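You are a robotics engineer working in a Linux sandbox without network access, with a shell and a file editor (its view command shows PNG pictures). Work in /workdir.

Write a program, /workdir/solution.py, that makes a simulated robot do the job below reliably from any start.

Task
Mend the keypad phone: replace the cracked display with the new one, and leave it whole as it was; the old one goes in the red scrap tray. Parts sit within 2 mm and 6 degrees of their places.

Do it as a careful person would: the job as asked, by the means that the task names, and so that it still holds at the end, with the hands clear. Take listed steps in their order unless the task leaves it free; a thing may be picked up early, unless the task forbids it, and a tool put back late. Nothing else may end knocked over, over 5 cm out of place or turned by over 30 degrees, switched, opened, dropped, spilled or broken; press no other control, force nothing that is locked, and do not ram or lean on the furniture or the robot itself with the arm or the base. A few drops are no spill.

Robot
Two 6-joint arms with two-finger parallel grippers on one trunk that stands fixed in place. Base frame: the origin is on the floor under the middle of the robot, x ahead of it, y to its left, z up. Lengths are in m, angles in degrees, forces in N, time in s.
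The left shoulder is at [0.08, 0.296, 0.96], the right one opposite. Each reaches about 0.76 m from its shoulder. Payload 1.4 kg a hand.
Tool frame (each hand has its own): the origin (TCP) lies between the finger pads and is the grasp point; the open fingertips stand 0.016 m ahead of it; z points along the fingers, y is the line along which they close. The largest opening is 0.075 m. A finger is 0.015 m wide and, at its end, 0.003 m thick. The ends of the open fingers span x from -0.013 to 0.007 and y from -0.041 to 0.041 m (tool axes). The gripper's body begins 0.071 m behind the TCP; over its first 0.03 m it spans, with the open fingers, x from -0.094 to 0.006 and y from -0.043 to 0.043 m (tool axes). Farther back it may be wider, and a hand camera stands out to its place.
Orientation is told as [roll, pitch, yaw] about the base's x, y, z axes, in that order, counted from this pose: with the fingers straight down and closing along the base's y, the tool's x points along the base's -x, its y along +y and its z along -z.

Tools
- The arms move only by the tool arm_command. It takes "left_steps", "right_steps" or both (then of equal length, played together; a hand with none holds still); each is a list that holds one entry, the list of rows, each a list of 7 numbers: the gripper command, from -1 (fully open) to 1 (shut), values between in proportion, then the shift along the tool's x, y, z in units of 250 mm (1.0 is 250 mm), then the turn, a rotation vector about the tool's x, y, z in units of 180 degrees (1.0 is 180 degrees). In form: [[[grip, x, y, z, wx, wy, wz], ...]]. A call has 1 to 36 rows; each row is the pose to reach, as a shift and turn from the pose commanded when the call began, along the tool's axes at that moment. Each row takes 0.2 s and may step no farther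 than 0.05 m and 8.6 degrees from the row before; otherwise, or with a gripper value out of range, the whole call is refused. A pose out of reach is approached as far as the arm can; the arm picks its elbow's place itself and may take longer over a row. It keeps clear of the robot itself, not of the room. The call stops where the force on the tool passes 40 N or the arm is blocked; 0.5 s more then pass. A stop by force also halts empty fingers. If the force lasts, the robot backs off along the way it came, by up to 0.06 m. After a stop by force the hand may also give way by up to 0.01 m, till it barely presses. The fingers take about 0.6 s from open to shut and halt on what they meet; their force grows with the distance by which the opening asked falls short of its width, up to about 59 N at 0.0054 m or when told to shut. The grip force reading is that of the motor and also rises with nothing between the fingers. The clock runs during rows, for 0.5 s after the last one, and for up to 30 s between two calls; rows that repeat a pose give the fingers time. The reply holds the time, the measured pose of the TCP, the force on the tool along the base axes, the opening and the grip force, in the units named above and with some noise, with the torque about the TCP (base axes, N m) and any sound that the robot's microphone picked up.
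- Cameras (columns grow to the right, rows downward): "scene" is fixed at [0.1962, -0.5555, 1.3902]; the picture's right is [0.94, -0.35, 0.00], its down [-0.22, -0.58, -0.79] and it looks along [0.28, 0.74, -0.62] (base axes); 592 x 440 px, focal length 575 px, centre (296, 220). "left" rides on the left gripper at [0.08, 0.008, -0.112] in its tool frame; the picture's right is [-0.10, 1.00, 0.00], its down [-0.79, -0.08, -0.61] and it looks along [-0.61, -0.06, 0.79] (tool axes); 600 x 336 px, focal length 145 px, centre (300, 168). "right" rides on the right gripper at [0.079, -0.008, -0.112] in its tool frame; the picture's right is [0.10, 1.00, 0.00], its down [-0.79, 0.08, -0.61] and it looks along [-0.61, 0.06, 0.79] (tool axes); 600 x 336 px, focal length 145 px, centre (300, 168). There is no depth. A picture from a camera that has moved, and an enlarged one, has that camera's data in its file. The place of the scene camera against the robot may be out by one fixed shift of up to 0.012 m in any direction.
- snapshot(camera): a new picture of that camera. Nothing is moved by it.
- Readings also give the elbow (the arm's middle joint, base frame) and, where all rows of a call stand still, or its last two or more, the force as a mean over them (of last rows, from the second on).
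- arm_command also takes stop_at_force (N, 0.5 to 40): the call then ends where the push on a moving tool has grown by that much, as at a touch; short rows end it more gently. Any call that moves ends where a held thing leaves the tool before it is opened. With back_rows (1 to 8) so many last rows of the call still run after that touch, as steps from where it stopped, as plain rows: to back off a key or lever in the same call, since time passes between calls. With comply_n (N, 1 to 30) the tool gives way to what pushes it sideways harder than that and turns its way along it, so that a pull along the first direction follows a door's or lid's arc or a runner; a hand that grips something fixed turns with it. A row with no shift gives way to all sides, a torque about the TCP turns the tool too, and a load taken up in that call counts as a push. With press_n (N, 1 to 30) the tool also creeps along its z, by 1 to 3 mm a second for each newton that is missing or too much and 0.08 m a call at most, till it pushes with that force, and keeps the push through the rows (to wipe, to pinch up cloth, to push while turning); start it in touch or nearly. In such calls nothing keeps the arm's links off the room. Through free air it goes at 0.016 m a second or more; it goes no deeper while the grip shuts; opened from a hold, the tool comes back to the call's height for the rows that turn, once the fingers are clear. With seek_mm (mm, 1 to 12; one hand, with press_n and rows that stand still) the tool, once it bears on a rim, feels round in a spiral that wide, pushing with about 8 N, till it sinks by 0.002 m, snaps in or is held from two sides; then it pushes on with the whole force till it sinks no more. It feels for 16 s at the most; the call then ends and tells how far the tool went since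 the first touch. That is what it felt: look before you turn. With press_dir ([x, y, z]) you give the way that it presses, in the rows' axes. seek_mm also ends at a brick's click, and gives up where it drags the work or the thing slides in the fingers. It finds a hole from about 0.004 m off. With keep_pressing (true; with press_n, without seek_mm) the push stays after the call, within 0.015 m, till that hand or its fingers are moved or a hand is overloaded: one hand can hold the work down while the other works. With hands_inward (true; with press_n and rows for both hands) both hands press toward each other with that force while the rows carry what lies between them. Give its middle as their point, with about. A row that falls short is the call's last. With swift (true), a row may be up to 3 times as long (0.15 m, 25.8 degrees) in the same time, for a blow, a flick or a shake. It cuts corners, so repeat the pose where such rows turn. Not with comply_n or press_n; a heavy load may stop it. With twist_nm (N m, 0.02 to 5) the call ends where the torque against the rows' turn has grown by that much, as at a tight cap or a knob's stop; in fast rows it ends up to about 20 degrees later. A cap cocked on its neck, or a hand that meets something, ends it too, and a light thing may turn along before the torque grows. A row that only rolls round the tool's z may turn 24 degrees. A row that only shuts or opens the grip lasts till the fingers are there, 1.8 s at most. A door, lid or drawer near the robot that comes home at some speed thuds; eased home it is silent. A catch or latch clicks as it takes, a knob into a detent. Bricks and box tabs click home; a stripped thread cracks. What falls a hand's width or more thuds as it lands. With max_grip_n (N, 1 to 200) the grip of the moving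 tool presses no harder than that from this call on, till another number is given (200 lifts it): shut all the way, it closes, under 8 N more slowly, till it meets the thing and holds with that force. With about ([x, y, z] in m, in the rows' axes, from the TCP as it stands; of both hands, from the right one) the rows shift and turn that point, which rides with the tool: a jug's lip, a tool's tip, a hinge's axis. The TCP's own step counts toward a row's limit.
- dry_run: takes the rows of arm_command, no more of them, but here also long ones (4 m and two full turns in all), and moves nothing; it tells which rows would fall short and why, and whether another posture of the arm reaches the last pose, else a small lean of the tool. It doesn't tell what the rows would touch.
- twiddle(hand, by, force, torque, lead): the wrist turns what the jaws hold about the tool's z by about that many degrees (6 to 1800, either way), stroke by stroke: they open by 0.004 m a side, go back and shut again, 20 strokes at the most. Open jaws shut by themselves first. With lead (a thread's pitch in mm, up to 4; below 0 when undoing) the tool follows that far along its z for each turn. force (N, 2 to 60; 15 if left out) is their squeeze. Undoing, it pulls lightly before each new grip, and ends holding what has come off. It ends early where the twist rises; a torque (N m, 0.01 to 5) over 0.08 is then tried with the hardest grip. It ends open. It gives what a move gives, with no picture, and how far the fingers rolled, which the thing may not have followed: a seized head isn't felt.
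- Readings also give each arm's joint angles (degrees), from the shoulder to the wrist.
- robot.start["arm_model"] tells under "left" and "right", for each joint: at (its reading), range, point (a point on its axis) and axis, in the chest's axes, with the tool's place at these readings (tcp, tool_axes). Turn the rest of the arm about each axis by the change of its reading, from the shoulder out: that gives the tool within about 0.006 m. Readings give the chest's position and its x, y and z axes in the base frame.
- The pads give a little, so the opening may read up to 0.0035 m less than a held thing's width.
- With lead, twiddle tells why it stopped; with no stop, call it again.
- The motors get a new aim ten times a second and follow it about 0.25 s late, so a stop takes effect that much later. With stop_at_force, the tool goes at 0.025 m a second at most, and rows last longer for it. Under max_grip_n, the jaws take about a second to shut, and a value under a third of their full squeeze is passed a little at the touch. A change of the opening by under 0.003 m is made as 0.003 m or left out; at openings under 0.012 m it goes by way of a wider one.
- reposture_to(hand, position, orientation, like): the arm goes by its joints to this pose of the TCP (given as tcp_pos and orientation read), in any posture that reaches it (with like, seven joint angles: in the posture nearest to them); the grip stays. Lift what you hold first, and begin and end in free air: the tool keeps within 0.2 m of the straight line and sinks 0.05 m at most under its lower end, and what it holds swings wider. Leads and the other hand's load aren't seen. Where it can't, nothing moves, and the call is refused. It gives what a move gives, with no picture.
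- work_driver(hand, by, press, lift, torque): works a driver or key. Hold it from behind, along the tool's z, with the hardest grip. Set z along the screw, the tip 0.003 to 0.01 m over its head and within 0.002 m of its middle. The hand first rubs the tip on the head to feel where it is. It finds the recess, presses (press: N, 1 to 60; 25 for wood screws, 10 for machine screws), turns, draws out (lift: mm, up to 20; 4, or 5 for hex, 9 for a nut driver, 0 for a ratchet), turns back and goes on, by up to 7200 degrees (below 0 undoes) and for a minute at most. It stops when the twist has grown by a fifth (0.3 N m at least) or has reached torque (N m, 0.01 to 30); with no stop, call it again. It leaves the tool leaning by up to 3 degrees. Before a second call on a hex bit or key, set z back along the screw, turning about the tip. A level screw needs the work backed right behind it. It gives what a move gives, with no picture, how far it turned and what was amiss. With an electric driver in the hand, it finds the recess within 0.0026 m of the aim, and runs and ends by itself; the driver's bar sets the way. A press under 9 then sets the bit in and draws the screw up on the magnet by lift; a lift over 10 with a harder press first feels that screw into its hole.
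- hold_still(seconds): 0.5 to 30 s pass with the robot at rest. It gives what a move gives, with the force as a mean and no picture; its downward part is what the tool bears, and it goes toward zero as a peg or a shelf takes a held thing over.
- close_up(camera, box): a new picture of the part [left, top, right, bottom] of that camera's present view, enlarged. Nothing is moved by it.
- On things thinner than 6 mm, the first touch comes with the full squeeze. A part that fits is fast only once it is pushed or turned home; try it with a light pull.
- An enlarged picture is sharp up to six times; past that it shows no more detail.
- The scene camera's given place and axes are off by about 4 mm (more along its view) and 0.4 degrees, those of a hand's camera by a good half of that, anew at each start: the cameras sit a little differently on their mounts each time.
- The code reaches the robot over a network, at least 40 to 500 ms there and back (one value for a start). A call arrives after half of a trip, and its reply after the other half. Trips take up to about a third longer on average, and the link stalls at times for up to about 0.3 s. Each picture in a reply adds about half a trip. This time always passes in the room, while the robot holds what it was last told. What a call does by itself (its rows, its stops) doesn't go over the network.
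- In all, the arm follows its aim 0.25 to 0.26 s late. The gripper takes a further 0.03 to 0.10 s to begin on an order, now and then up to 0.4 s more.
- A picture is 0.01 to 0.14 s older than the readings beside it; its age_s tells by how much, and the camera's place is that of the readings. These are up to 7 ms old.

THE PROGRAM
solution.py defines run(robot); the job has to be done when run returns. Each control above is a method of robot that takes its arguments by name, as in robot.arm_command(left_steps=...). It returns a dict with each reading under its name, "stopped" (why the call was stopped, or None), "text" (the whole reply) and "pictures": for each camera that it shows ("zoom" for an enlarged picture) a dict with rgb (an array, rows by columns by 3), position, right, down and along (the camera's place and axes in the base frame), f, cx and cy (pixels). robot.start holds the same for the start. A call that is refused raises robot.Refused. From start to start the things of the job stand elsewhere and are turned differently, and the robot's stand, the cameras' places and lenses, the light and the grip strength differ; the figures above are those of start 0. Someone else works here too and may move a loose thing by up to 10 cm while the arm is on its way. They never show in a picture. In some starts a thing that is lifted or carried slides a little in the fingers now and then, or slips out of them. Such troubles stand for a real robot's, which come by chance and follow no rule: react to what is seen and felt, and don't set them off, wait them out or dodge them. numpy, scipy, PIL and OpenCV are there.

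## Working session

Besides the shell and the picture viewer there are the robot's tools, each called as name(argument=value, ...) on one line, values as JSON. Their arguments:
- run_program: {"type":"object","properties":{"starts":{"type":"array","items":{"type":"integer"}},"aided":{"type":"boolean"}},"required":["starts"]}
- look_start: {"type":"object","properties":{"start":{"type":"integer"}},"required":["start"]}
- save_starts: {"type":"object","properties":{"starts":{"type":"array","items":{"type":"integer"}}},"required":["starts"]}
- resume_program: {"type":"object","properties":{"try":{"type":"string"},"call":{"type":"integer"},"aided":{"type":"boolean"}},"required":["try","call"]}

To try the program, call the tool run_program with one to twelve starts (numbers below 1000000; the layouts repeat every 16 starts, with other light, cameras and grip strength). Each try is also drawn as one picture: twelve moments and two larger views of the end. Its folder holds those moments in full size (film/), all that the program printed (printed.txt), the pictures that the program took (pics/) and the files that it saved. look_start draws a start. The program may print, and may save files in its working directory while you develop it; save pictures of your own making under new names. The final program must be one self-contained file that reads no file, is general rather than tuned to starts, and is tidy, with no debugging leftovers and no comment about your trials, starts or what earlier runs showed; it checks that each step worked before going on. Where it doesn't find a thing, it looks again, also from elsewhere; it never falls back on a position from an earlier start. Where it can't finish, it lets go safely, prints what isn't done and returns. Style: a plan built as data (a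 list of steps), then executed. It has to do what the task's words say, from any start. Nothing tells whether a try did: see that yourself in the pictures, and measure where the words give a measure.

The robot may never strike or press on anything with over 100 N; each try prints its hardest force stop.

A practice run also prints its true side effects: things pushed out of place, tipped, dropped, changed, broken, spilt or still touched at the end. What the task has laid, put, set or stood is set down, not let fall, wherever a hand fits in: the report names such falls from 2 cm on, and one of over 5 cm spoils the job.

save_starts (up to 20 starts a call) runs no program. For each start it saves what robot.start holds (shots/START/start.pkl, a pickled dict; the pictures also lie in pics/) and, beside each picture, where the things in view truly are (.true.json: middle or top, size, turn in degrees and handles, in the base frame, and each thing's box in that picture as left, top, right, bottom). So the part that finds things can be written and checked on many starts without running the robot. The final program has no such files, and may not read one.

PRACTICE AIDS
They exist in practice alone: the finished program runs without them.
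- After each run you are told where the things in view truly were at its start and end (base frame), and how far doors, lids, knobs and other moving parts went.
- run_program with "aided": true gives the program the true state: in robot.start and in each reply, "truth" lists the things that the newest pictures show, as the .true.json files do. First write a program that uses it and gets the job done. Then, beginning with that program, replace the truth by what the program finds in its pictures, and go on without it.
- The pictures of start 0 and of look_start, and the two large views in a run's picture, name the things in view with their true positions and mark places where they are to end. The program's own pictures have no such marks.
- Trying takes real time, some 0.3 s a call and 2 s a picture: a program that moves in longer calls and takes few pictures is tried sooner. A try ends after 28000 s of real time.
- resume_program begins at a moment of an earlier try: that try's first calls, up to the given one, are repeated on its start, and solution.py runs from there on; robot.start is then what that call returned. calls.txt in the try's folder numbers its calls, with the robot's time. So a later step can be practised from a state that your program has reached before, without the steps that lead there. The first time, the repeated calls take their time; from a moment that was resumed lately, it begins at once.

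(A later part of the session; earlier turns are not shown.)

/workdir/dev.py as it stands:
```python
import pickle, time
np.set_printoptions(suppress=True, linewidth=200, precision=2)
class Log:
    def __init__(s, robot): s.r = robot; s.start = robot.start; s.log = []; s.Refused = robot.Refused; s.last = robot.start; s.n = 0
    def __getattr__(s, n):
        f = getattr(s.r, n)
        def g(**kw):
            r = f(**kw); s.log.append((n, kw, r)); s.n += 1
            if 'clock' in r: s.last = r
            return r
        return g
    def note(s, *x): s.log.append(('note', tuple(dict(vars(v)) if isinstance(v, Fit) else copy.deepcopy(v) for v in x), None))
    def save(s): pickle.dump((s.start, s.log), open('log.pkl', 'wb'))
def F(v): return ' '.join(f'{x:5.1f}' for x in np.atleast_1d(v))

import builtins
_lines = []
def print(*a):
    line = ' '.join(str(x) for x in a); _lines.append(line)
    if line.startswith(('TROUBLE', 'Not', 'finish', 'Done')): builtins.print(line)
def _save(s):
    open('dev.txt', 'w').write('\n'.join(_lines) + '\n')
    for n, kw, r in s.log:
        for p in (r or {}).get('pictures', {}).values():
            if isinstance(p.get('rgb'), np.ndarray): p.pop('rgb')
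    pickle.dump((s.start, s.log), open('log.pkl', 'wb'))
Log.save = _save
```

```bash
cd /workdir && ls && wc -l src/*.py dev.py && cat mk.sh && cat src/d_job.py
```

```text
_x.py
all_scene.png
dev.py
fits.py
lg.py
m.png
m2.png
mk.sh
mont.py
old
pics
plot.py
rp.py
rs.py
runs
sends.pkl
sends.py
shots
shots.py
sm.sh
solution.py
src
start0
t10.py
t11.py
t12.py
t13.py
t14.py
t15.py
t16.py
t17.py
t18.py
t19.py
t2.py
t20.py
t3.py
t4.py
t5.py
t6.py
t7.py
t8.py
t9.py
t_search.py
tp.py
x1.py
x2.py
x3.py
  339 src/a_vision.py
  103 src/b_models.py
  232 src/c_arm.py
  712 src/d_job.py
   27 dev.py
 1413 total
#!/bin/bash
# ./mk.sh [extra.py]  dev build
cat src/a_*.py src/b_*.py src/c_*.py $(ls src/d_*.py 2>/dev/null) dev.py $1 > solution.py && python3 -c "import solution"
# ---------------------------------------------------------------- the workbench

TABLE_HEIGHTS = (740, 700, 780)     # where the table top is looked for, in the base frame
CLEAR = 49                          # above this height nothing on the bench is in the way
BEHIND = 70                         # behind this line the leaflet stands and leans back
WIDE_REACH = (12, 12, 8, 8, 5, 3, 2, 2)     # pixels, for a fit from a poor guess
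DETOUR = 20                         # the strain that is worth putting a part down on its way


class Thing:
    """A thing on the bench. Its origin is in the middle of its underside.

    seat: its place in the phone; hold: how far above its underside the fingertips take it;
    rim: how far above the seat it meets the phone; snaps: whether it is a push fit;
    give: its width in the fingers as a share of its own; rests: the heights at which it may lie;
    twofold: whether it looks the same turned round.
    """

    def __init__(self, name, solids, seat=None, width=0, hold=0, rim=0, squeeze=30,
                 snaps=False, give=1, rests=(0,), twofold=False):
        self.name, self.solids, self.corners = name, solids, corners(solids)
        self.seat = self.pose = None if seat is None else frame(seat)
        self.width, self.hold, self.rim, self.squeeze = width, hold, rim, squeeze
        self.snaps, self.rests, self.twofold = snaps, rests, twofold
        self.squeezed = [solid.moved(np.diag([1, give, 1, 1])) for solid in solids]
        self.opening = min(WIDE_OPEN, width + 18)
        self.height = self.corners[:, 2].max()
        self.refusals = 0           # how often it would not go into its seat
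        self.shunned = []           # the ways to hold it that were blocked

    @property
    def seated(self):
        return self.seat is not None and self.pose is self.seat

    def touches(self, points):
        points = apply(inv(self.pose), points)
        return ((points > self.corners.min(0) - 1) & (points < self.corners.max(0) + 1)).all(1).any()

    def footprint(self, pose):
        """The box of the table that it and the fingers round it take up."""
        x, y = np.abs(self.corners[:, :2]).max(0)
        if self.width:
            x, y = max(x, 20), self.opening / 2 + 6
        points = apply(pose, np.array([[s * x, t * y, 0] for s in BOTH for t in BOTH]))
        return np.array([points[:, 0].min(), points[:, 0].max(), points[:, 1].min(), points[:, 1].max()])


def make_things():
    guard = dict(width=58, hold=4, rim=11.5, snaps=True, twofold=True)
    display = dict(seat=(-24, 0, 29), width=33, rim=2, squeeze=20, twofold=True)
    things = [
        Thing('jig', jig_model(), (0, 0, 0)),
        Thing('body', body_model(), (0, 0, 20.6)),
        Thing('cracked display', display_model(), hold=3.6, **display),
        Thing('new display', display_model(), hold=2.8, rests=(13, 0, 3), **display),
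        Thing('retainer', retainer_model(), (-24, 0, 29), width=39, hold=2.8, rim=5, snaps=True),
        Thing('keypad', keypad_model(), (25, 0, 30.6), width=34, hold=5, rim=2, squeeze=10, give=.98),
        Thing('cover', cover_model(), (0, 0, 29), width=52, hold=3.2, rim=4, snaps=True),
        Thing('top guard', guard_model(), (-53, 0, 26.6), **guard),
        Thing('bottom guard', guard_model(), (53, 0, 26.6), **guard),
        Thing('tray', tray_model(), twofold=True),
        Thing('board', board_model(), twofold=True)]
    things = {thing.name: thing for thing in things}
    things['new display'].pose = None
    return things


def overlap(a, b, margin):
    return a[0] < b[1] + margin and b[0] < a[1] + margin and a[2] < b[3] + margin and b[2] < a[3] + margin


class Bench:
    """What is known of the things on the table, and the skills that change it."""

    def __init__(self, robot):
        self.robot = robot
        self.arms = [Arm(robot, 'left'), Arm(robot, 'right')]
        self.things = make_things()
        self.held = None            # the thing in the working hand
        self.grasp = None           # its pose in the tool frame
        self.lost = None            # a thing that is not where it was thought to be
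        self.blocked = None         # the points round the jig that are not bare table
        self.spots = {}             # the place kept on the table for each part

    # ---- looking

    def scene(self, *without):
        """Everything else that the working camera may see."""
        arm, view = self.arm, self.arm.view()
        scene = [(TABLE, view), (finger_model(arm.width), inv(arm.eye))]
        for thing in self.things.values():
            if thing.pose is not None and thing not in without:
                pose = inv(arm.eye) @ self.grasp if thing is self.held else view @ thing.pose
                scene.append((thing.solids, pose))
        return scene

    def seated(self):
        return [thing for thing in self.things.values() if thing.seated and thing is not self.held]

    def assembly(self, *things):
        return [solid.moved(thing.seat) for thing in things for solid in thing.solids]

    def calibrate(self):
        """Find the camera's place on the hand from the open fingers."""
        arm = self.arm
        picture = arm.look(apply(arm.tool(), np.array([[7, -45, 18], [7, 45, 18], [0, 0, -15]])), (5, 5))
        backdrop = [([Solid(centred(5000, 5000), 1000, 1001, 'backdrop', edges='')], np.eye(4))]
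        fingers, ahead = finger_model(arm.width), frame((0, 0, 150))
        facing = inv(ahead) @ inv(arm.eye)
        guess = align(picture, [solid.moved(facing) for solid in fingers], ahead, backdrop, 6) @ facing
        fit = Fit(picture, fingers, guess, backdrop, (3, 3, 3, .1, .1, .1), (12, 12, 8, 5, 3, 2))
        self.robot.note('fit', 'fingers', fit, inv(arm.eye))  #dev
        print('  eye', F(twist(inv(fit.pose))), round(fit.quality, 2))  #dev
        if fit.quality > .6:
            arm.eye = inv(fit.pose)
        return fit.quality > .6

    def see_jig(self, picture, span=0, least=.6):
        """Correct the working arm by the jig and the parts seated in it. Tells if they were seen."""
        things = self.seated()
        solids, others, guess = self.assembly(*things), self.scene(*things), self.arm.view()
        if span:
            guess = align(picture, solids, guess, others, span, 6)
            fit = Fit(picture, solids, guess, others, (20, 20, 20, 5, 5, 5), WIDE_REACH)
        else:
            fit = Fit(picture, solids, guess, others, (3, 3, 3, 1.5, 1.5, 1.5))
        self.robot.note('fit', 'jig', fit, self.arm.view(), self.state())  #dev
        self.quality = fit.quality  #dev
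        seen = fit.quality > least and fit.count > 60
        if seen:
            self.arm.correct(fit, np.eye(4))
        return seen or (not span and self.see_jig(picture, 15))

    def state(self):  #dev
        return dict(poses={n: t.pose for n, t in self.things.items()}, seated=[n for n, t in self.things.items() if t.seated], held=self.held and self.held.name, grasp=self.grasp, eye=self.arm.eye, width=self.arm.width, view=self.arm.view(), side=self.arm.side)  #dev

    def see_loose(self, thing, guess, span, turn):
        """Look for a thing near a guessed pose. If it is there, note where."""
        arm = self.arm
        margin = np.array([[s * span, t * span, 0] for s in BOTH for t in BOTH])
        picture = arm.look(apply(guess, (thing.corners + margin[:, None]).reshape(-1, 3)), (1.8, 6))
        others = self.scene(thing)
        fits = []
        for yaw in np.arange(min(0, 15 - turn), max(1, turn), 30):
            pose = align(picture, thing.solids, arm.view() @ guess @ flat(0, 0, 0, yaw), others,
                         span, min(turn, 15))
            fits.append(Fit(picture, thing.solids, pose, others, (5, 5, 3, 1.5, 1.5, 5), (12, 8, 5, 3, 2, 2)))
        fit = max(fits, key=lambda fit: fit.quality * fit.count)
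        self.robot.note('fit', 'loose ' + thing.name, fit, arm.view() @ guess, self.state())  #dev
        found = inv(arm.view()) @ fit.pose
        self.quality = fit.quality  #dev
        if fit.quality < .58 or fit.count < 40 or found[2, 2] < .99 or abs(gap(guess, found)[2]) > 8:
            print('    not seen', thing.name, round(fit.quality, 2), fit.count, F(gap(guess, found)))  #dev
            return False
        thing.pose = arm.correct(fit, flat(*found[:2, 3], guess[2, 3], heading(found)), loose=True)
        return True

    def see_held(self, picture):
        """Follow the held thing in the fingers, where it may slide and rock."""
        arm, thing = self.arm, self.held
        others, leeway = self.scene(thing), (1.5, .4, 1.5, .4, 2, .4)
        fit = Fit(picture, thing.squeezed, inv(arm.eye) @ self.grasp, others, leeway)
        if fit.quality < .72:
            print('    held wide', round(fit.quality, 2))  #dev
            for x, z, pitch in itertools.product((-5, 0, 5), (0, 3), (-12, 0, 12)):
                guess = inv(arm.eye) @ frame((x, 0, z)) @ self.grasp @ frame(turn=(0, pitch, 0))
                other = Fit(picture, thing.squeezed, guess, others, (3, .4, 3, .4, 6, .4), (12, 8, 5, 3, 2, 2))
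                if other.quality > fit.quality + .05 and other.count > .8 * fit.count:
                    fit = other
        self.robot.note('fit', 'held ' + thing.name, fit, inv(arm.eye) @ self.grasp, self.state())  #dev
        self.hquality = fit.quality  #dev
        if fit.quality > .45:
            self.grasp = arm.eye @ fit.pose
        thing.pose = arm.tool() @ self.grasp
        return fit.quality > .45

    def inspect_held(self):
        """A close look at the held thing alone."""
        before = self.grasp  #dev
        picture = self.arm.look(apply(self.arm.tool() @ self.grasp, 1.2 * self.held.corners), (3, 6))
        seen = self.see_held(picture)
        print('   held', F(twist(inv(before) @ self.grasp)), round(self.hquality, 2))  #dev
        return seen

    def watch_seat(self, thing, zoom=3.2):
        """One look at a part's seat, for the arm's true place and for what it holds."""
        picture = self.arm.look(apply(thing.seat, 1.1 * thing.corners), (2.6, zoom))
        if not self.see_jig(picture):
            print('    jig not seen', round(self.quality, 2))  #dev
        if self.held and not self.see_held(picture):
            print('    held not seen', round(self.hquality, 2))  #dev
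        return picture

    def see_on_phone(self, thing):
        """Measure how a part lies on the phone. One that needs no push may prove to be seated."""
        arm, guess, thing.pose = self.arm, thing.pose, thing.pose.copy()
        picture, others = self.watch_seat(thing, 4.5), self.scene(thing)
        view = arm.view()
        level = Fit(picture, thing.solids, view @ thing.seat, others, (1, 1, .05, .05, .05, 1))
        fits = [Fit(picture, thing.solids, start, others, (2, 2, 2, 3, 3, 2))
                for start in (level.pose, view @ guess)]
        if max(fit.quality for fit in fits) < .7:
            start = align(picture, thing.solids, view @ guess, others, 12, 15)
            fits.append(Fit(picture, thing.solids, start, others, (4, 4, 4, 8, 8, 8), WIDE_REACH))
        fit = max(fits, key=lambda fit: fit.quality)
        if level.quality > fit.quality - .07:
            fit = level
        self.robot.note('fit', 'on phone ' + thing.name, fit, view @ guess, self.state())  #dev
        print('   on phone', F(gap(thing.seat, inv(view) @ fit.pose)), round(fit.quality, 2), round(level.quality, 2))  #dev
        if fit.quality < .6:
            return False
        thing.pose = inv(view) @ fit.pose
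        ray = thing.pose[:3, 3] - inv(view)[:3, 3]
        thing.pose[:3, 3] += ray / ray[2] * max(0, thing.seat[2, 3] - thing.pose[2, 3])
        if fit is level and not thing.snaps and np.abs(gap(thing.seat, thing.pose)).max() < .8:
            thing.pose = thing.seat
        return True

    def locate(self, thing):
        """Check that a thing is still where it was last seen."""
        if thing.seated:
            self.watch_seat(thing)
        elif not (self.see_on_phone(thing) if thing.pose[2, 3] > 20 else
                  self.see_loose(thing, thing.pose, 8, 5) or self.see_loose(thing, thing.pose, 25, 15)):
            self.lost = thing
            raise Trouble('the %s was not where it had been' % thing.name)

    def gaze_at(self, point, distance, aside=0):
        """Bring the camera to look at a point from the arm's side of it."""
        arm = self.arm
        out = point[:2] - arm.shoulder()
        turn = np.degrees(np.arctan2(out[1], out[0])) + aside
        for tilt in range(0, 50, 5):
            pose = hand_pose((0, 0, 0), turn, tilt)
            ray = (frame(turn=(0, 0, turn)) @ frame(turn=(0, -15 - tilt, 0)))[:3, 2]
            pose[:3, 3] += point + distance * ray - (pose @ arm.eye)[:3, 3]
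            angles = arm.angles_for(pose)
            if angles is not None and angles[2] > 50:
                self.travel(pose, None if self.held else WIDE_OPEN)
                return True
        return False

    def snapshot(self):
        return Picture(self.robot.snapshot(camera=self.arm.side)['pictures'][self.arm.side])

    def take_bearings(self):
        """Calibrate the working arm's camera and place by a look at the jig."""
        arm = self.arm
        for aside in (0, 30, -30):
            if self.gaze_at(np.array([0, -40 * (aside != 0), 30]), 230, aside):
                arm.calibrated = arm.calibrated or self.calibrate()
                picture = arm.look(1.2 * self.things['jig'].corners)
                if self.see_jig(picture, 30) and self.see_jig(picture) and arm.calibrated:
                    return
        raise Trouble('the hand camera could not make out the jig')

    def search(self, thing, around, radius):
        """Look for a loose thing round a point, from several sides if need be."""
        before, thing.pose = thing.pose, None
        ahead = 0 if before is None else heading(before)
        box = np.repeat(around[:2], 2) + radius * np.array([-1, 1, -1, 1])
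        twins = [other.pose for other in self.things.values()
                 if other.pose is not None and other.width == thing.width > 0]
        for aside, distance in ((0, 300), (40, 260), (-40, 260), (0, 380)):
            if not self.gaze_at(np.r_[around[:2], 0], distance, aside):
                continue
            self.see_jig(self.arm.look(self.things['jig'].corners))
< truncated lines 327-436 >
...et(thing.name)
        if spot is not None and self.is_free(thing, spot, 0) and self.easiest(legs[0], spot)[1]:
            return spot
        near = (thing.pose if goal is None else (thing.pose + goal) / 2)[:2, 3]
        step, yaws = (10, [0]) if goal is None else (20, [0, 45, -45, 90])
        points = itertools.product(range(-280, 281, step), range(-160, 1, step), yaws)
        floor, best = sum(leg[0][0] for leg in legs if leg), (np.inf, None)
        for x, y, yaw in sorted(points, key=lambda point: np.linalg.norm(point[:2] - near)):
            spot, cost = flat(x, y, 0, yaw), np.linalg.norm((x, y) - near) / 25
            if cost + floor < best[0] and self.is_free(thing, spot, 6):
                cost += sum(self.easiest(leg[:12], spot)[0] for leg in legs)
                if cost < best[0]:
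                    best = (cost, spot)
        if best[1] is None:
            raise Trouble('there is no room to put the %s down' % thing.name)
        self.spots[thing.name] = best[1]
        print('  spot', thing.name, self.easiest(legs[0], best[1])[1].side, F(best[1][:2, 3]), round(heading(best[1])), F(best[0] - floor))  #dev
        return best[1]

    # ---- moving

    def travel(self, goal, opening=None):
        """Go to a pose, clear of everything on the bench."""
        arm = self.arm
        points = np.array([TIPS[:3, 3]]) if self.held is None else apply(self.grasp, self.held.corners)

        def cleared(pose):
            return raised(pose, max(0, CLEAR - apply(pose, points)[:, 2].min()))

        here = arm.tool()
        way = [cleared(here), cleared(goal), goal]
        for pose, last, pace in zip(way, [here] + way, (15, 30, 15)):
            if np.abs(gap(last, pose)).max() > 3:
                self.checked(arm.move(pose, pace))
            if opening is not None:
                arm.opening = opening

    def checked(self, stopped):
        thing = self.held
        if thing is not None and self.arm.width < thing.width - 4.5:
            thing.pose, self.held, self.lost = self.arm.tool() @ self.grasp, None, thing
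            raise Trouble('the %s slipped out of the fingers' % thing.name)
        if stopped:
            raise Trouble('the arm was stopped')

    def come_down(self, goal, look, limits, stay=True):
        """Lower the hand to a pose till its fingertips are seen to be there. Tells if they got near."""
        arm, trim = self.arm, np.zeros(3)
        for attempt in range(7):
            if attempt:
                self.checked(arm.move(raised(frame(trim) @ goal(), 8), 6))
            aim = goal()
            self.checked(arm.move(frame(trim) @ aim, 3))
            if stay:
                arm.ease(.45)
            miss = gap(aim @ TIPS, arm.tool() @ TIPS)
            print('     try', F(miss))  #dev
            trim = np.clip(trim - .3 * miss[:3], -2, 2)
            if (np.abs(miss) < 1.5 * np.array(limits)).all():
                look()
                miss = gap(goal() @ TIPS, arm.tool() @ TIPS)
                print('     at ', F(miss), round(self.quality, 2))  #dev
                if (np.abs(miss) < limits).all():
                    break
        return np.abs(miss[:3]).max() < 4

    def rest(self, arm):
        """Take an arm out of the way, to its own side."""
        if (arm.tool() @ TIPS)[2, 3] < CLEAR + 20:
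            arm.move(raised(arm.tool(), 40))
        shoulder = arm.chain.points[0]
        arm.move(arm.base() @ hand_pose((270, shoulder[1] * 1.2, 930)))

    def use(self, arm):
        if arm is not self.arm:
            self.rest(self.arm)
            if not arm.calibrated:
                arm.state[12:16] = self.arm.state[12:16]
            self.arm = arm
            self.take_bearings()

    def pick(self, thing, tool):
        """Grip a part and lift it."""
        arm, depth = self.arm, thing.height - thing.hold
        self.travel(raised(thing.pose @ tool, 45), thing.opening)
        self.locate(thing)
        self.checked(arm.move(raised(thing.pose @ tool, 14), 10))
        self.locate(thing)
        limits = (2, 2, np.clip(.35 * depth, .5, 1.2), 2, 2, 2)
        if not self.come_down(lambda: thing.pose @ tool, lambda: self.locate(thing), limits):
            thing.shunned.append(tool)
            raise Trouble('the fingers could not get round the %s' % thing.name)
        arm.sounds = ''
        arm.grip(0, rows=7, max_grip_n=thing.squeeze)
        miss = gap(thing.pose @ tool @ TIPS, arm.tool() @ TIPS)
        print('   grip', F(arm.width), F(miss))  #dev
        if not -3.5 < arm.width - thing.width < 1.2 or miss[2] > .7 * depth:
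            if arm.width > thing.width + 1.2 and miss[2] > -.5:
                thing.hold += .4
            arm.grip(thing.opening)
            raise Trouble('the fingers missed the %s' % thing.name)
        self.held, self.grasp = thing, inv(tool) @ frame(-(inv(thing.pose)[:3, :3] @ miss[:3]) * [1, 0, 1])
        seated, aim, height = thing.seated, arm.aim, arm.tool()[2, 3]
        forces = []  #dev
        for lift in range(6, 85, 5):
            self.checked(arm.send([raised(aim, lift)] * 2))
            forces.append(arm.force[2])  #dev
            if arm.tool()[2, 3] > height + 4:
                break
        print('   pull', F(min(forces)), lift, arm.sounds)  #dev
        self.travel(raised(thing.pose @ tool, CLEAR - thing.pose[2, 3]))
        self.inspect_held()
        if seated:
            self.watch_seat(self.things['body'])
            if self.quality < .7: print('   BODY?', round(self.quality, 2))  #dev

    def let_go(self):
        arm, thing = self.arm, self.held
        arm.ease(.6)
        thing.pose, self.held = arm.tool() @ self.grasp, None
        arm.grip(thing.opening)
        self.checked(arm.move(raised(arm.tool(), 25), 6))

    def set_down(self, place):
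        """Lower the held thing till it bears on what is under it, and let it go."""
        arm, thing = self.arm, self.held
        self.travel(raised(place @ inv(self.grasp), CLEAR - place[2, 3]))
        self.inspect_held()
        goal = place @ inv(self.grasp)
        self.checked(arm.move(raised(goal, 12), 10))
        self.checked(arm.move(raised(goal, -2), 3))
        for _ in range(6):
            height = arm.tool()[2, 3]
            self.checked(arm.send([raised(arm.aim, -depth) for depth in (2.5, 5, 7.5)]))
            if height - arm.tool()[2, 3] < 2.5:
                break
        print('   down', _, F(gap(goal, arm.tool())), F(arm.force))  #dev
        self.let_go()
        thing.pose = flat(*thing.pose[:2, 3], place[2, 3], heading(thing.pose))
        self.locate(thing)

    def offer(self, feel):
        """Lower the held part lightly onto its seat. Tells if it has dropped in."""
        arm, thing = self.arm, self.held
        self.checked(arm.move(raised(thing.seat @ inv(self.grasp), thing.rim + 10), 6))
        self.watch_seat(thing)
        out = thing.seat[:2, 3] - arm.shoulder()
        hover = frame(np.r_[-.4 * out / np.linalg.norm(out), thing.rim + 2.5]) @ thing.seat
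        if not self.come_down(lambda: hover @ inv(self.grasp), lambda: self.watch_seat(thing),
                              (.8, .8, 2, 1, 1, 1), stay=False):
            return False
        if feel:
            arm.press(8, 3, seek_mm=2)
            self.checked(None)
        else:
            self.checked(arm.send([raised(arm.aim, -depth) for depth in np.arange(3, thing.rim + 17, 3)]))
        self.watch_seat(thing)
        miss = gap(thing.seat, thing.pose)
        print('   offered', F(miss), round(self.quality, 2), round(self.hquality, 2), F(arm.force[2]))  #dev
        return (np.abs(miss[:3]) < ((1.3, 1.3, 2.6) if thing.snaps else (.95, .95, 1.4))).all()

    def insert(self):
        """Put the held part into its seat."""
        arm, thing = self.arm, self.held
        self.travel(raised(thing.seat @ inv(self.grasp), CLEAR - thing.seat[2, 3] + 3))
        self.watch_seat(thing)
        arm.sounds, forces = '', [22, 30, 30]
        for attempt in range(8):
            dropped_in = self.offer(feel=attempt == 5)
            if dropped_in and thing.snaps and 'snap' not in arm.sounds:
                before = self.grasp  #dev
                arm.press(forces.pop(0), 22)
                self.checked(None)
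                self.watch_seat(thing)
                print('   pressed', F(gap(thing.seat, thing.pose)), 'slip', F(twist(inv(before) @ self.grasp)))  #dev
            home = 'snap' in arm.sounds if thing.snaps else dropped_in
            if home or not forces:
                break
        if not home:
            thing.refusals += 1
            raise Trouble('the %s would not go into its seat' % thing.name)
        self.let_go()
        if thing.snaps:
            thing.pose = thing.seat
        self.locate(thing)
        if not thing.seated:
            raise Trouble('the %s did not go home' % thing.name)

    def bring(self, thing, goal, detour=True):
        """Get a part into a hand that can take it to a pose, by way of the table if need be."""
        if detour and not self.direct(thing, goal):
            spot = self.spot_for(thing, goal)
            self.bring(thing, spot, detour=False)
            self.set_down(spot)
        cost, arm, tool = self.easiest(self.ways_to_carry(thing), goal)
        if arm is None:
            raise Trouble('the %s is out of reach' % thing.name)
        if thing is not self.held:
            print('  carry', thing.name, arm.side, F(twist(tool @ DOWN)[3:]), F(cost))  #dev
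            self.use(arm)
            self.pick(thing, tool)

    def recover(self):
        """Get the hand up and away from whatever went wrong, and find what has gone astray."""
        arm = self.arm
        arm.settle()
        if self.held is None and arm.opening == 0:
            arm.grip(min(WIDE_OPEN, arm.width + 15))
        self.travel(raised(arm.tool(), 15))
        if self.lost is not None:
            self.search(self.lost, self.lost.pose[:3, 3], 130)
            self.lost = None

    # ---- the steps of the plan

    def find_phone(self):
        """Search the table for the phone, and move the arm's frame to its jig."""
        arm, phone = self.arm, self.assembly(*self.seated())
        self.rest(self.arms[1])
        for x, y in ((430, 100), (480, -80), (480, 280), (330, 100)):
            if not self.gaze_at(np.array([x, y, TABLE_HEIGHTS[0]]), 340):
                continue
            picture, start = self.snapshot(), copy.deepcopy((arm.state, arm.doubt))
            for height in TABLE_HEIGHTS:
                for pose in sightings(picture, arm.view(), phone, height, (200, 700, y - 300, y + 300),
                                      range(0, 360, 15), count=3, grain=3):
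                    arm.state[12:16] = np.r_[inv(pose)[:3, 3], heading(inv(pose))]
                    arm.doubt[12:16, 12:16] = np.diag([100, 100, 10, 10]) ** 2
                    if self.see_jig(arm.look(1.2 * corners(phone)), 20, least=.7):
                        return
                    arm.state, arm.doubt = copy.deepcopy(start)
        raise Trouble('the phone was not found')

    def find(self, name, *beside):
        """Find a thing near another one, or in a direction from it."""
        anchor, *shift = beside
        self.search(self.things[name], self.things[anchor].pose[:2, 3] + shift, 150)

    def make_room(self):
        """Keep a spot on the table for every part that will have to be put down."""
        self.map_table()
        self.arms[1].state[12:16] = self.arm.state[12:16]
        old, new = self.things['cracked display'], self.things['new display']
        for thing, goal in ((old, self.place_in_tray(old)), (new, new.seat)):
            if not self.direct(thing, goal):
                self.spot_for(thing, goal)
        for name in ('cover', 'bottom guard', 'keypad', 'top guard', 'retainer'):
            self.spot_for(self.things[name])

    def take_off(self, name):
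        thing = self.things[name]
        if thing is self.held or thing.pose[2, 3] > 0:
            spot = self.spot_for(thing)
            self.bring(thing, spot, detour=False)
            self.set_down(spot)

    def scrap(self, name):
        thing, tray = self.things[name], self.things['tray']
        if thing is self.held or np.abs(gap(tray.pose, thing.pose)[:2]).max() > 30:
            self.bring(thing, self.place_in_tray(thing))
            self.travel(raised(self.place_in_tray(thing), CLEAR - 4) @ inv(self.grasp))
            self.locate(tray)
            self.set_down(self.place_in_tray(thing))
        self.spots.pop(name, None)

    def put_on(self, name, *over):
        """Seat a part. If it has refused, begin afresh; if it did so twice, also with the one below."""
        thing = self.things[name]
        if thing is self.held and thing.refusals:
            self.take_off(name)
        for below in over:
            if thing.refusals == 2 or not self.things[below].seated:
                self.bring(self.things[below], self.things[below].seat)
                self.insert()
        if not thing.seated:
            self.bring(thing, thing.seat)
            self.insert()
        self.spots.pop(name, None)

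    def finish(self):
        self.rest(self.arm)

    def give_up(self):
        """Put down what is held and take the hand away, as far as that can be done."""
        for action in (self.arm.settle, lambda: self.held and self.set_down(self.spot_for(self.held)),
                       lambda: self.rest(self.arm)):
            try:
                action()
            except (Trouble, self.robot.Refused) as trouble:
                print('While giving up:', trouble)


PLAN = [
    ('find_phone',),
    ('take_bearings',),
    ('find', 'board', 'jig', -170, -40),
    ('find', 'new display', 'board', 0, 0),
    ('find', 'tray', 'jig', 280, 0),
    ('make_room',),
    ('take_off', 'top guard'),
    ('take_off', 'bottom guard'),
    ('take_off', 'cover'),
    ('take_off', 'keypad'),
    ('take_off', 'retainer'),
    ('scrap', 'cracked display'),
    ('put_on', 'new display'),
    ('put_on', 'retainer', 'new display'),
    ('put_on', 'keypad'),
    ('put_on', 'cover', 'keypad'),
    ('put_on', 'top guard'),
    ('put_on', 'bottom guard'),
    ('finish',),
]


def run(robot):
    robot = Log(robot)  #dev
    bench = Bench(robot)
    try:
        for number, (action, *names) in enumerate(PLAN):
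            for attempt in range(6):
                print(action, *names, robot.n, robot.last['clock'], round(time.process_time()))  #dev
                try:
                    if attempt:
                        bench.recover()
                    getattr(bench, action)(*names)
                    break
                except (Trouble, robot.Refused) as trouble:
                    print('TROUBLE', robot.n, trouble)
            else:
                bench.give_up()
                print('Not done:', '; '.join(' '.join(map(str, step[:2])) for step in PLAN[number:]))
                return
    finally:
        robot.save()  #dev
```

```bash
cd /workdir && cat src/c_arm.py && cat dev.py
```

```text
# ---------------------------------------------------------------- the arms

JOINTS = [0, 1, 3, 4, 5, 6]                       # the readings that belong to real joints
DOWN = np.diag([-1., 1., -1., 1.])                # the tool with its fingers straight down
TIPS = frame((1.5, 0, 16))                        # the middle of the fingertips in the tool frame
HAND = np.array([[-94, -43, -71], [-94, 43, -71], [95, 0, -112]])     # its outermost points
KNUCKLES = np.array([[x, y, z] for x, z in ((-30, -12), (-45, -28), (-62, -45))
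                     for y in range(-50, 51, 25)])                    # the backs of the fingers
WIDE_OPEN = 75.
LAGS = np.array([[-.3, -1.05, -.5, -.45, -.4, -.25],    # what friction keeps from each joint after
                 [-.17, -.9, -.5, -.17, -.27, -.2],     # a long and a short move back,
                 [.17, .8, .15, .17, .27, .2],          # and a short and a long move forth
                 [.23, .85, .3, .4, .4, .25]])


def hand_pose(tips, turn=0, tilt=0):
    """The tool with its fingertips at a point, turned about the vertical and leaning back."""
    return frame(tips, (0, 0, turn)) @ DOWN @ frame(turn=(0, -tilt, 0)) @ inv(TIPS)


def read_pose(reply, side):
    pose = frame(np.array(reply[side + '_tcp_pos']) * 1000)
    pose[:3, :3] = Rotation.from_euler('xyz', reply[side + '_orientation'], degrees=True).as_matrix()
    return pose @ DOWN


def steps_between(a, b):
    """The way from pose a to pose b in steps that a row may take."""
    span = twist(inv(a) @ b)
    count = int(max(np.linalg.norm(span[:3]) / 45, np.linalg.norm(span[3:]) / 8)) + 1
    return [a @ frame(span[:3] * k / count, span[3:] * k / count) for k in range(1, count + 1)]


class Chain:
    """An arm's kinematics in the robot's base frame."""

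    def __init__(self, start, side):
        model = start['arm_model'][side]
        chest = np.array([0, 0, start['chest position'][2]])
        self.at, self.limits = np.array(model['at'])[JOINTS], np.array(model['range'])[JOINTS]
        self.points = (np.array(model['point'])[JOINTS] + chest) * 1000
        self.axes = np.array(model['axis'])[JOINTS]
        self.axes /= np.linalg.norm(self.axes, axis=1)[:, None]
        self.tool = frame((np.array(model['tcp']) + chest) * 1000)
        self.tool[:3, :3] = Rotation.from_matrix(np.array(model['tool_axes']).T).as_matrix()

    def motion(self, angles):
        """The tool's pose, and how it changes with each joint."""
        turns = Rotation.from_rotvec(self.axes * (angles - self.at)[:, None], degrees=True)
        link, axes, points = np.eye(4), [], []
        for axis, point, turn in zip(self.axes, self.points, turns.as_matrix()):
            axes.append(link[:3, :3] @ axis)
            points.append(apply(link, point))
            link[:3, :3] = link[:3, :3] @ turn
            link[:3, 3] = points[-1] - link[:3, :3] @ point
        pose = link @ self.tool
        return pose, np.c_[np.radians(np.cross(axes, pose[:3, 3] - points)), axes].T

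    def pose(self, angles):
        return self.motion(angles)[0]

    def solve(self, goal, angles):
        """The joint angles nearest to those given that reach a pose, and whether they do."""
        angles, scale = np.array(angles, float), np.array([1, 1, 1, 3, 3, 3])
        for _ in range(30):
            pose, effect = self.motion(angles)
            miss, effect = gap(pose, goal) * scale, effect * scale[:, None]
            if np.abs(miss).max() < 1e-3:
                return angles, True
            move = np.linalg.solve(effect.T @ effect + 1e-3 * np.eye(6), effect.T @ miss)
            angles += move * min(1, 30 / np.abs(move).max())
        return angles, False


class Arm:
    """One arm, with a Kalman filter that learns from its camera where the hand truly is.

    The filter's state: six joint offsets, six backlashes, and the robot's place (x, y, z, yaw).
    """

    def __init__(self, robot, side):
        self.robot, self.side = robot, side
        self.chain = Chain(robot.start, side)
        self.angles, self.slack = self.chain.at.copy(), np.zeros(6)
        self.state = np.r_[np.zeros(6), .15, np.zeros(9)]
        self.doubt = np.diag(np.r_[1, 2, 3, 3, 2, 2, np.full(6, .07), 15, 15, 10, 2] ** 2)
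        self.take(robot.start)
        self.aim, self.opening = read_pose(robot.start, side), WIDE_OPEN
        self.lens = Picture(robot.start['pictures'][side])
        self.eye = inv(self.aim) @ self.lens.pose
        self.calibrated, self.sounds = False, ''

    def take(self, reply):
        """Take in a reply's readings."""
        self.width = reply[self.side + '_grip_width'] * 1000
        self.force = np.array(reply[self.side + '_force'])
        angles = np.array(reply[self.side + '_joint angles'])[JOINTS]
        pose, effect = self.chain.motion(angles)
        angles += np.linalg.solve(effect.T @ effect + np.eye(6),
                                  effect.T @ gap(pose, read_pose(reply, self.side)))
        change, self.angles = angles - self.angles, angles
        self.slack = np.clip(self.slack - change / .15, -1, 1)
        change = np.abs(change)
        self.doubt[:6, :6] += np.diag(.04 ** 2 * np.minimum(1, change / .3) + .03 ** 2 * change)

    def base(self, state=None):
        return flat(*(self.state if state is None else state)[12:16])

    def shoulder(self):
        return apply(self.base(), self.chain.points[0])[:2]

    def tool(self, state=None):
        state = self.state if state is None else state
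        return self.base(state) @ self.chain.pose(self.angles + state[:6] + state[6:12] * self.slack)

    def view(self):
        """The jig frame as the camera sees it."""
        return inv(self.tool() @ self.eye)

    def correct(self, fit, place, loose=False):
        """Learn from the fit of a thing at a place; a loose thing's place is corrected with it."""
        def placed(state):
            return place @ flat(state[16], state[17], 0, state[18])

        def miss(state):
            return twist(inv(self.tool(state) @ self.eye @ fit.pose) @ placed(state))

        state = before = np.r_[self.state, 0, 0, 0]
        doubt = np.diag(np.r_[np.zeros(16), np.full(3, 1e4 * loose)])
        doubt[:16, :16] = self.doubt
        noise = np.linalg.inv(fit.certainty) + .05 ** 2 * np.eye(6)
        for _ in range(3):
            error = miss(state)
            effect = np.array([(miss(state + d) - error) / .01 for d in .01 * np.eye(19)]).T
            gain = doubt @ effect.T @ np.linalg.inv(effect @ doubt @ effect.T + noise)
            state = before - gain @ (error + effect @ (before - state))
        self.state, self.doubt = state[:16], (doubt - gain @ effect @ doubt)[:16, :16]
        return placed(state)

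    def angles_for(self, goal):
        """The readings at which the tool truly has this pose, or None if it is out of reach."""
        goal = inv(self.base()) @ goal
        out = goal[:2, 3] - self.chain.points[0, :2]
        sense = np.sign(self.chain.axes[0, 2])
        swing = sense * np.degrees(np.arctan2(out[1], out[0]))
        roll = (swing - sense * heading(goal @ DOWN) + 180) % 360 - 180
        angles, solved = self.chain.solve(goal, [swing, 50, 75, 50, 90, roll])
        angles[5] = (angles[5] + 180) % 360 - 180
        angles -= self.state[:6]
        low, high = self.chain.limits.T
        if solved and (angles > low + 2).all() and (angles < high - 2).all() and angles[2] > 26:
            backlash = self.state[6:12]
            change = angles - backlash * self.slack - self.angles
            return angles - backlash * np.clip(self.slack - change / .05, -1, 1)
        return None

    def look(self, points, zoom=(2.4, 6)):
        """A close-up round these points of the jig frame."""
        size = self.lens.size
        pixels = self.lens.project(apply(self.view(), points))
        half = size / 2 / np.clip((size / (np.ptp(pixels, axis=0) + 10)).min(), *zoom)
        middle = np.clip((pixels.min(0) + pixels.max(0)) / 2, half, size - half)
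        box = [int(round(value)) for value in np.r_[middle - half, middle + half]]
        return Picture(self.robot.close_up(camera=self.side, box=box)['pictures']['zoom'])

    def send(self, aims, **options):
        """Play poses of the base frame as rows. Gives the reason if the robot stopped them."""
        aims = [step for a, b in zip([self.aim] + aims, aims) for step in steps_between(a, b)]
        for first in range(0, len(aims), 36):
            moves = [twist(inv(self.aim) @ aim) for aim in aims[first:first + 36]]
            rows = [np.r_[1 - 2 * self.opening / WIDE_OPEN, move[:3] / 250, move[3:] / 180].tolist()
                    for move in moves]
            reply = self.robot.arm_command(**{self.side + '_steps': [rows]}, **options)
            before, aimed = self.angles, self.chain.solve(self.aim, self.angles)[0]  #dev
            self.take(reply)
            self.aim = aims[first + len(rows) - 1]
            self.robot.note('send', self.side, before, aimed, self.angles, self.chain.solve(self.aim, self.angles)[0], len(rows), options, self.width, self.force)  #dev
            self.sounds += str(reply.get('heard', ''))
            if reply['stopped']:
                self.aim = read_pose(reply, self.side)
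                print('    stopped:', reply['stopped'][:110])  #dev
                return reply['stopped']
        return None

    def move(self, goal, pace=30., **options):
        """Go straight to a pose at `pace` mm a row, making up for each joint's friction."""
        angles = self.angles_for(goal)
        if angles is None:
            raise Trouble('a pose is out of reach')
        aimed = self.chain.solve(self.aim, self.angles)[0]
        change = angles - self.angles
        moving = np.abs(change) > .06
        lag = [np.interp(part, (-1, -.06, .06, 1), lags) for part, lags in zip(change, LAGS.T)]
        lag = np.where(moving, lag, aimed - self.angles)
        first, last = self.angles + lag, self.angles + lag + change * moving
        if np.abs(change).max() > 8:
            first = aimed
        ends = [self.chain.pose(first), self.chain.pose(last)]
        count = max(np.linalg.norm(gap(*ends)[:3]) / pace, np.abs(change).max() / 6)
        shares = np.linspace(0, 1, int(np.ceil(max(1.25 * count, 2))) + 1)
        aims = []
        for share in shares - .035 * np.sin(2 * np.pi * shares):
            aims.append(self.chain.pose(first + share * (last - first)))
            aims[-1][2, 3] = (1 - share) * ends[0][2, 3] + share * ends[1][2, 3]
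        return self.send(aims, **options)

    def settle(self):
        """Drop the push that a press or a stop has left on, and know the aim anew."""
        pose = self.chain.pose(self.angles + LAGS.mean(0))
        orientation = Rotation.from_matrix((pose @ DOWN)[:3, :3]).as_euler('xyz', degrees=True)
        self.take(self.robot.reposture_to(hand=self.side, position=(pose[:3, 3] / 1000).tolist(),
                                          orientation=orientation.tolist(),
                                          like=np.insert(self.angles, 2, 0).tolist()))
        self.aim = pose

    def ease(self, share):
        """Take back a share of the downward push, so that the hand neither sinks on nor jumps."""
        push = max(0, gap(self.aim, self.chain.pose(self.angles))[2])
        self.send([raised(self.aim, push * share * k / 4) for k in range(1, 5)])

    def press(self, force, rows, **options):
        """Push straight down; the force builds up while the rows last."""
        down = (self.aim[:3, :3].T @ [0, 0, -1]).tolist()
        self.send([self.aim] * rows, press_n=force, press_dir=down, **options)
        print('    press', force, rows, F(self.force), self.sounds)  #dev
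        self.settle()

    def grip(self, opening, rows=4, **options):
        self.opening = opening
        return self.send([self.aim] * rows, **options)


import pickle, time
np.set_printoptions(suppress=True, linewidth=200, precision=2)
class Log:
    def __init__(s, robot): s.r = robot; s.start = robot.start; s.log = []; s.Refused = robot.Refused; s.last = robot.start; s.n = 0
    def __getattr__(s, n):
        f = getattr(s.r, n)
        def g(**kw):
            r = f(**kw); s.log.append((n, kw, r)); s.n += 1
            if 'clock' in r: s.last = r
            return r
        return g
    def note(s, *x): s.log.append(('note', tuple(dict(vars(v)) if isinstance(v, Fit) else copy.deepcopy(v) for v in x), None))
    def save(s): pickle.dump((s.start, s.log), open('log.pkl', 'wb'))
def F(v): return ' '.join(f'{x:5.1f}' for x in np.atleast_1d(v))

import builtins
_lines = []
def print(*a):
    line = ' '.join(str(x) for x in a); _lines.append(line)
    if line.startswith(('TROUBLE', 'Not', 'finish', 'Done')): builtins.print(line)
def _save(s):
    open('dev.txt', 'w').write('\n'.join(_lines) + '\n')
    for n, kw, r in s.log:
        for p in (r or {}).get('pictures', {}).values():
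            if isinstance(p.get('rgb'), np.ndarray): p.pop('rgb')
    pickle.dump((s.start, s.log), open('log.pkl', 'wb'))
Log.save = _save
```

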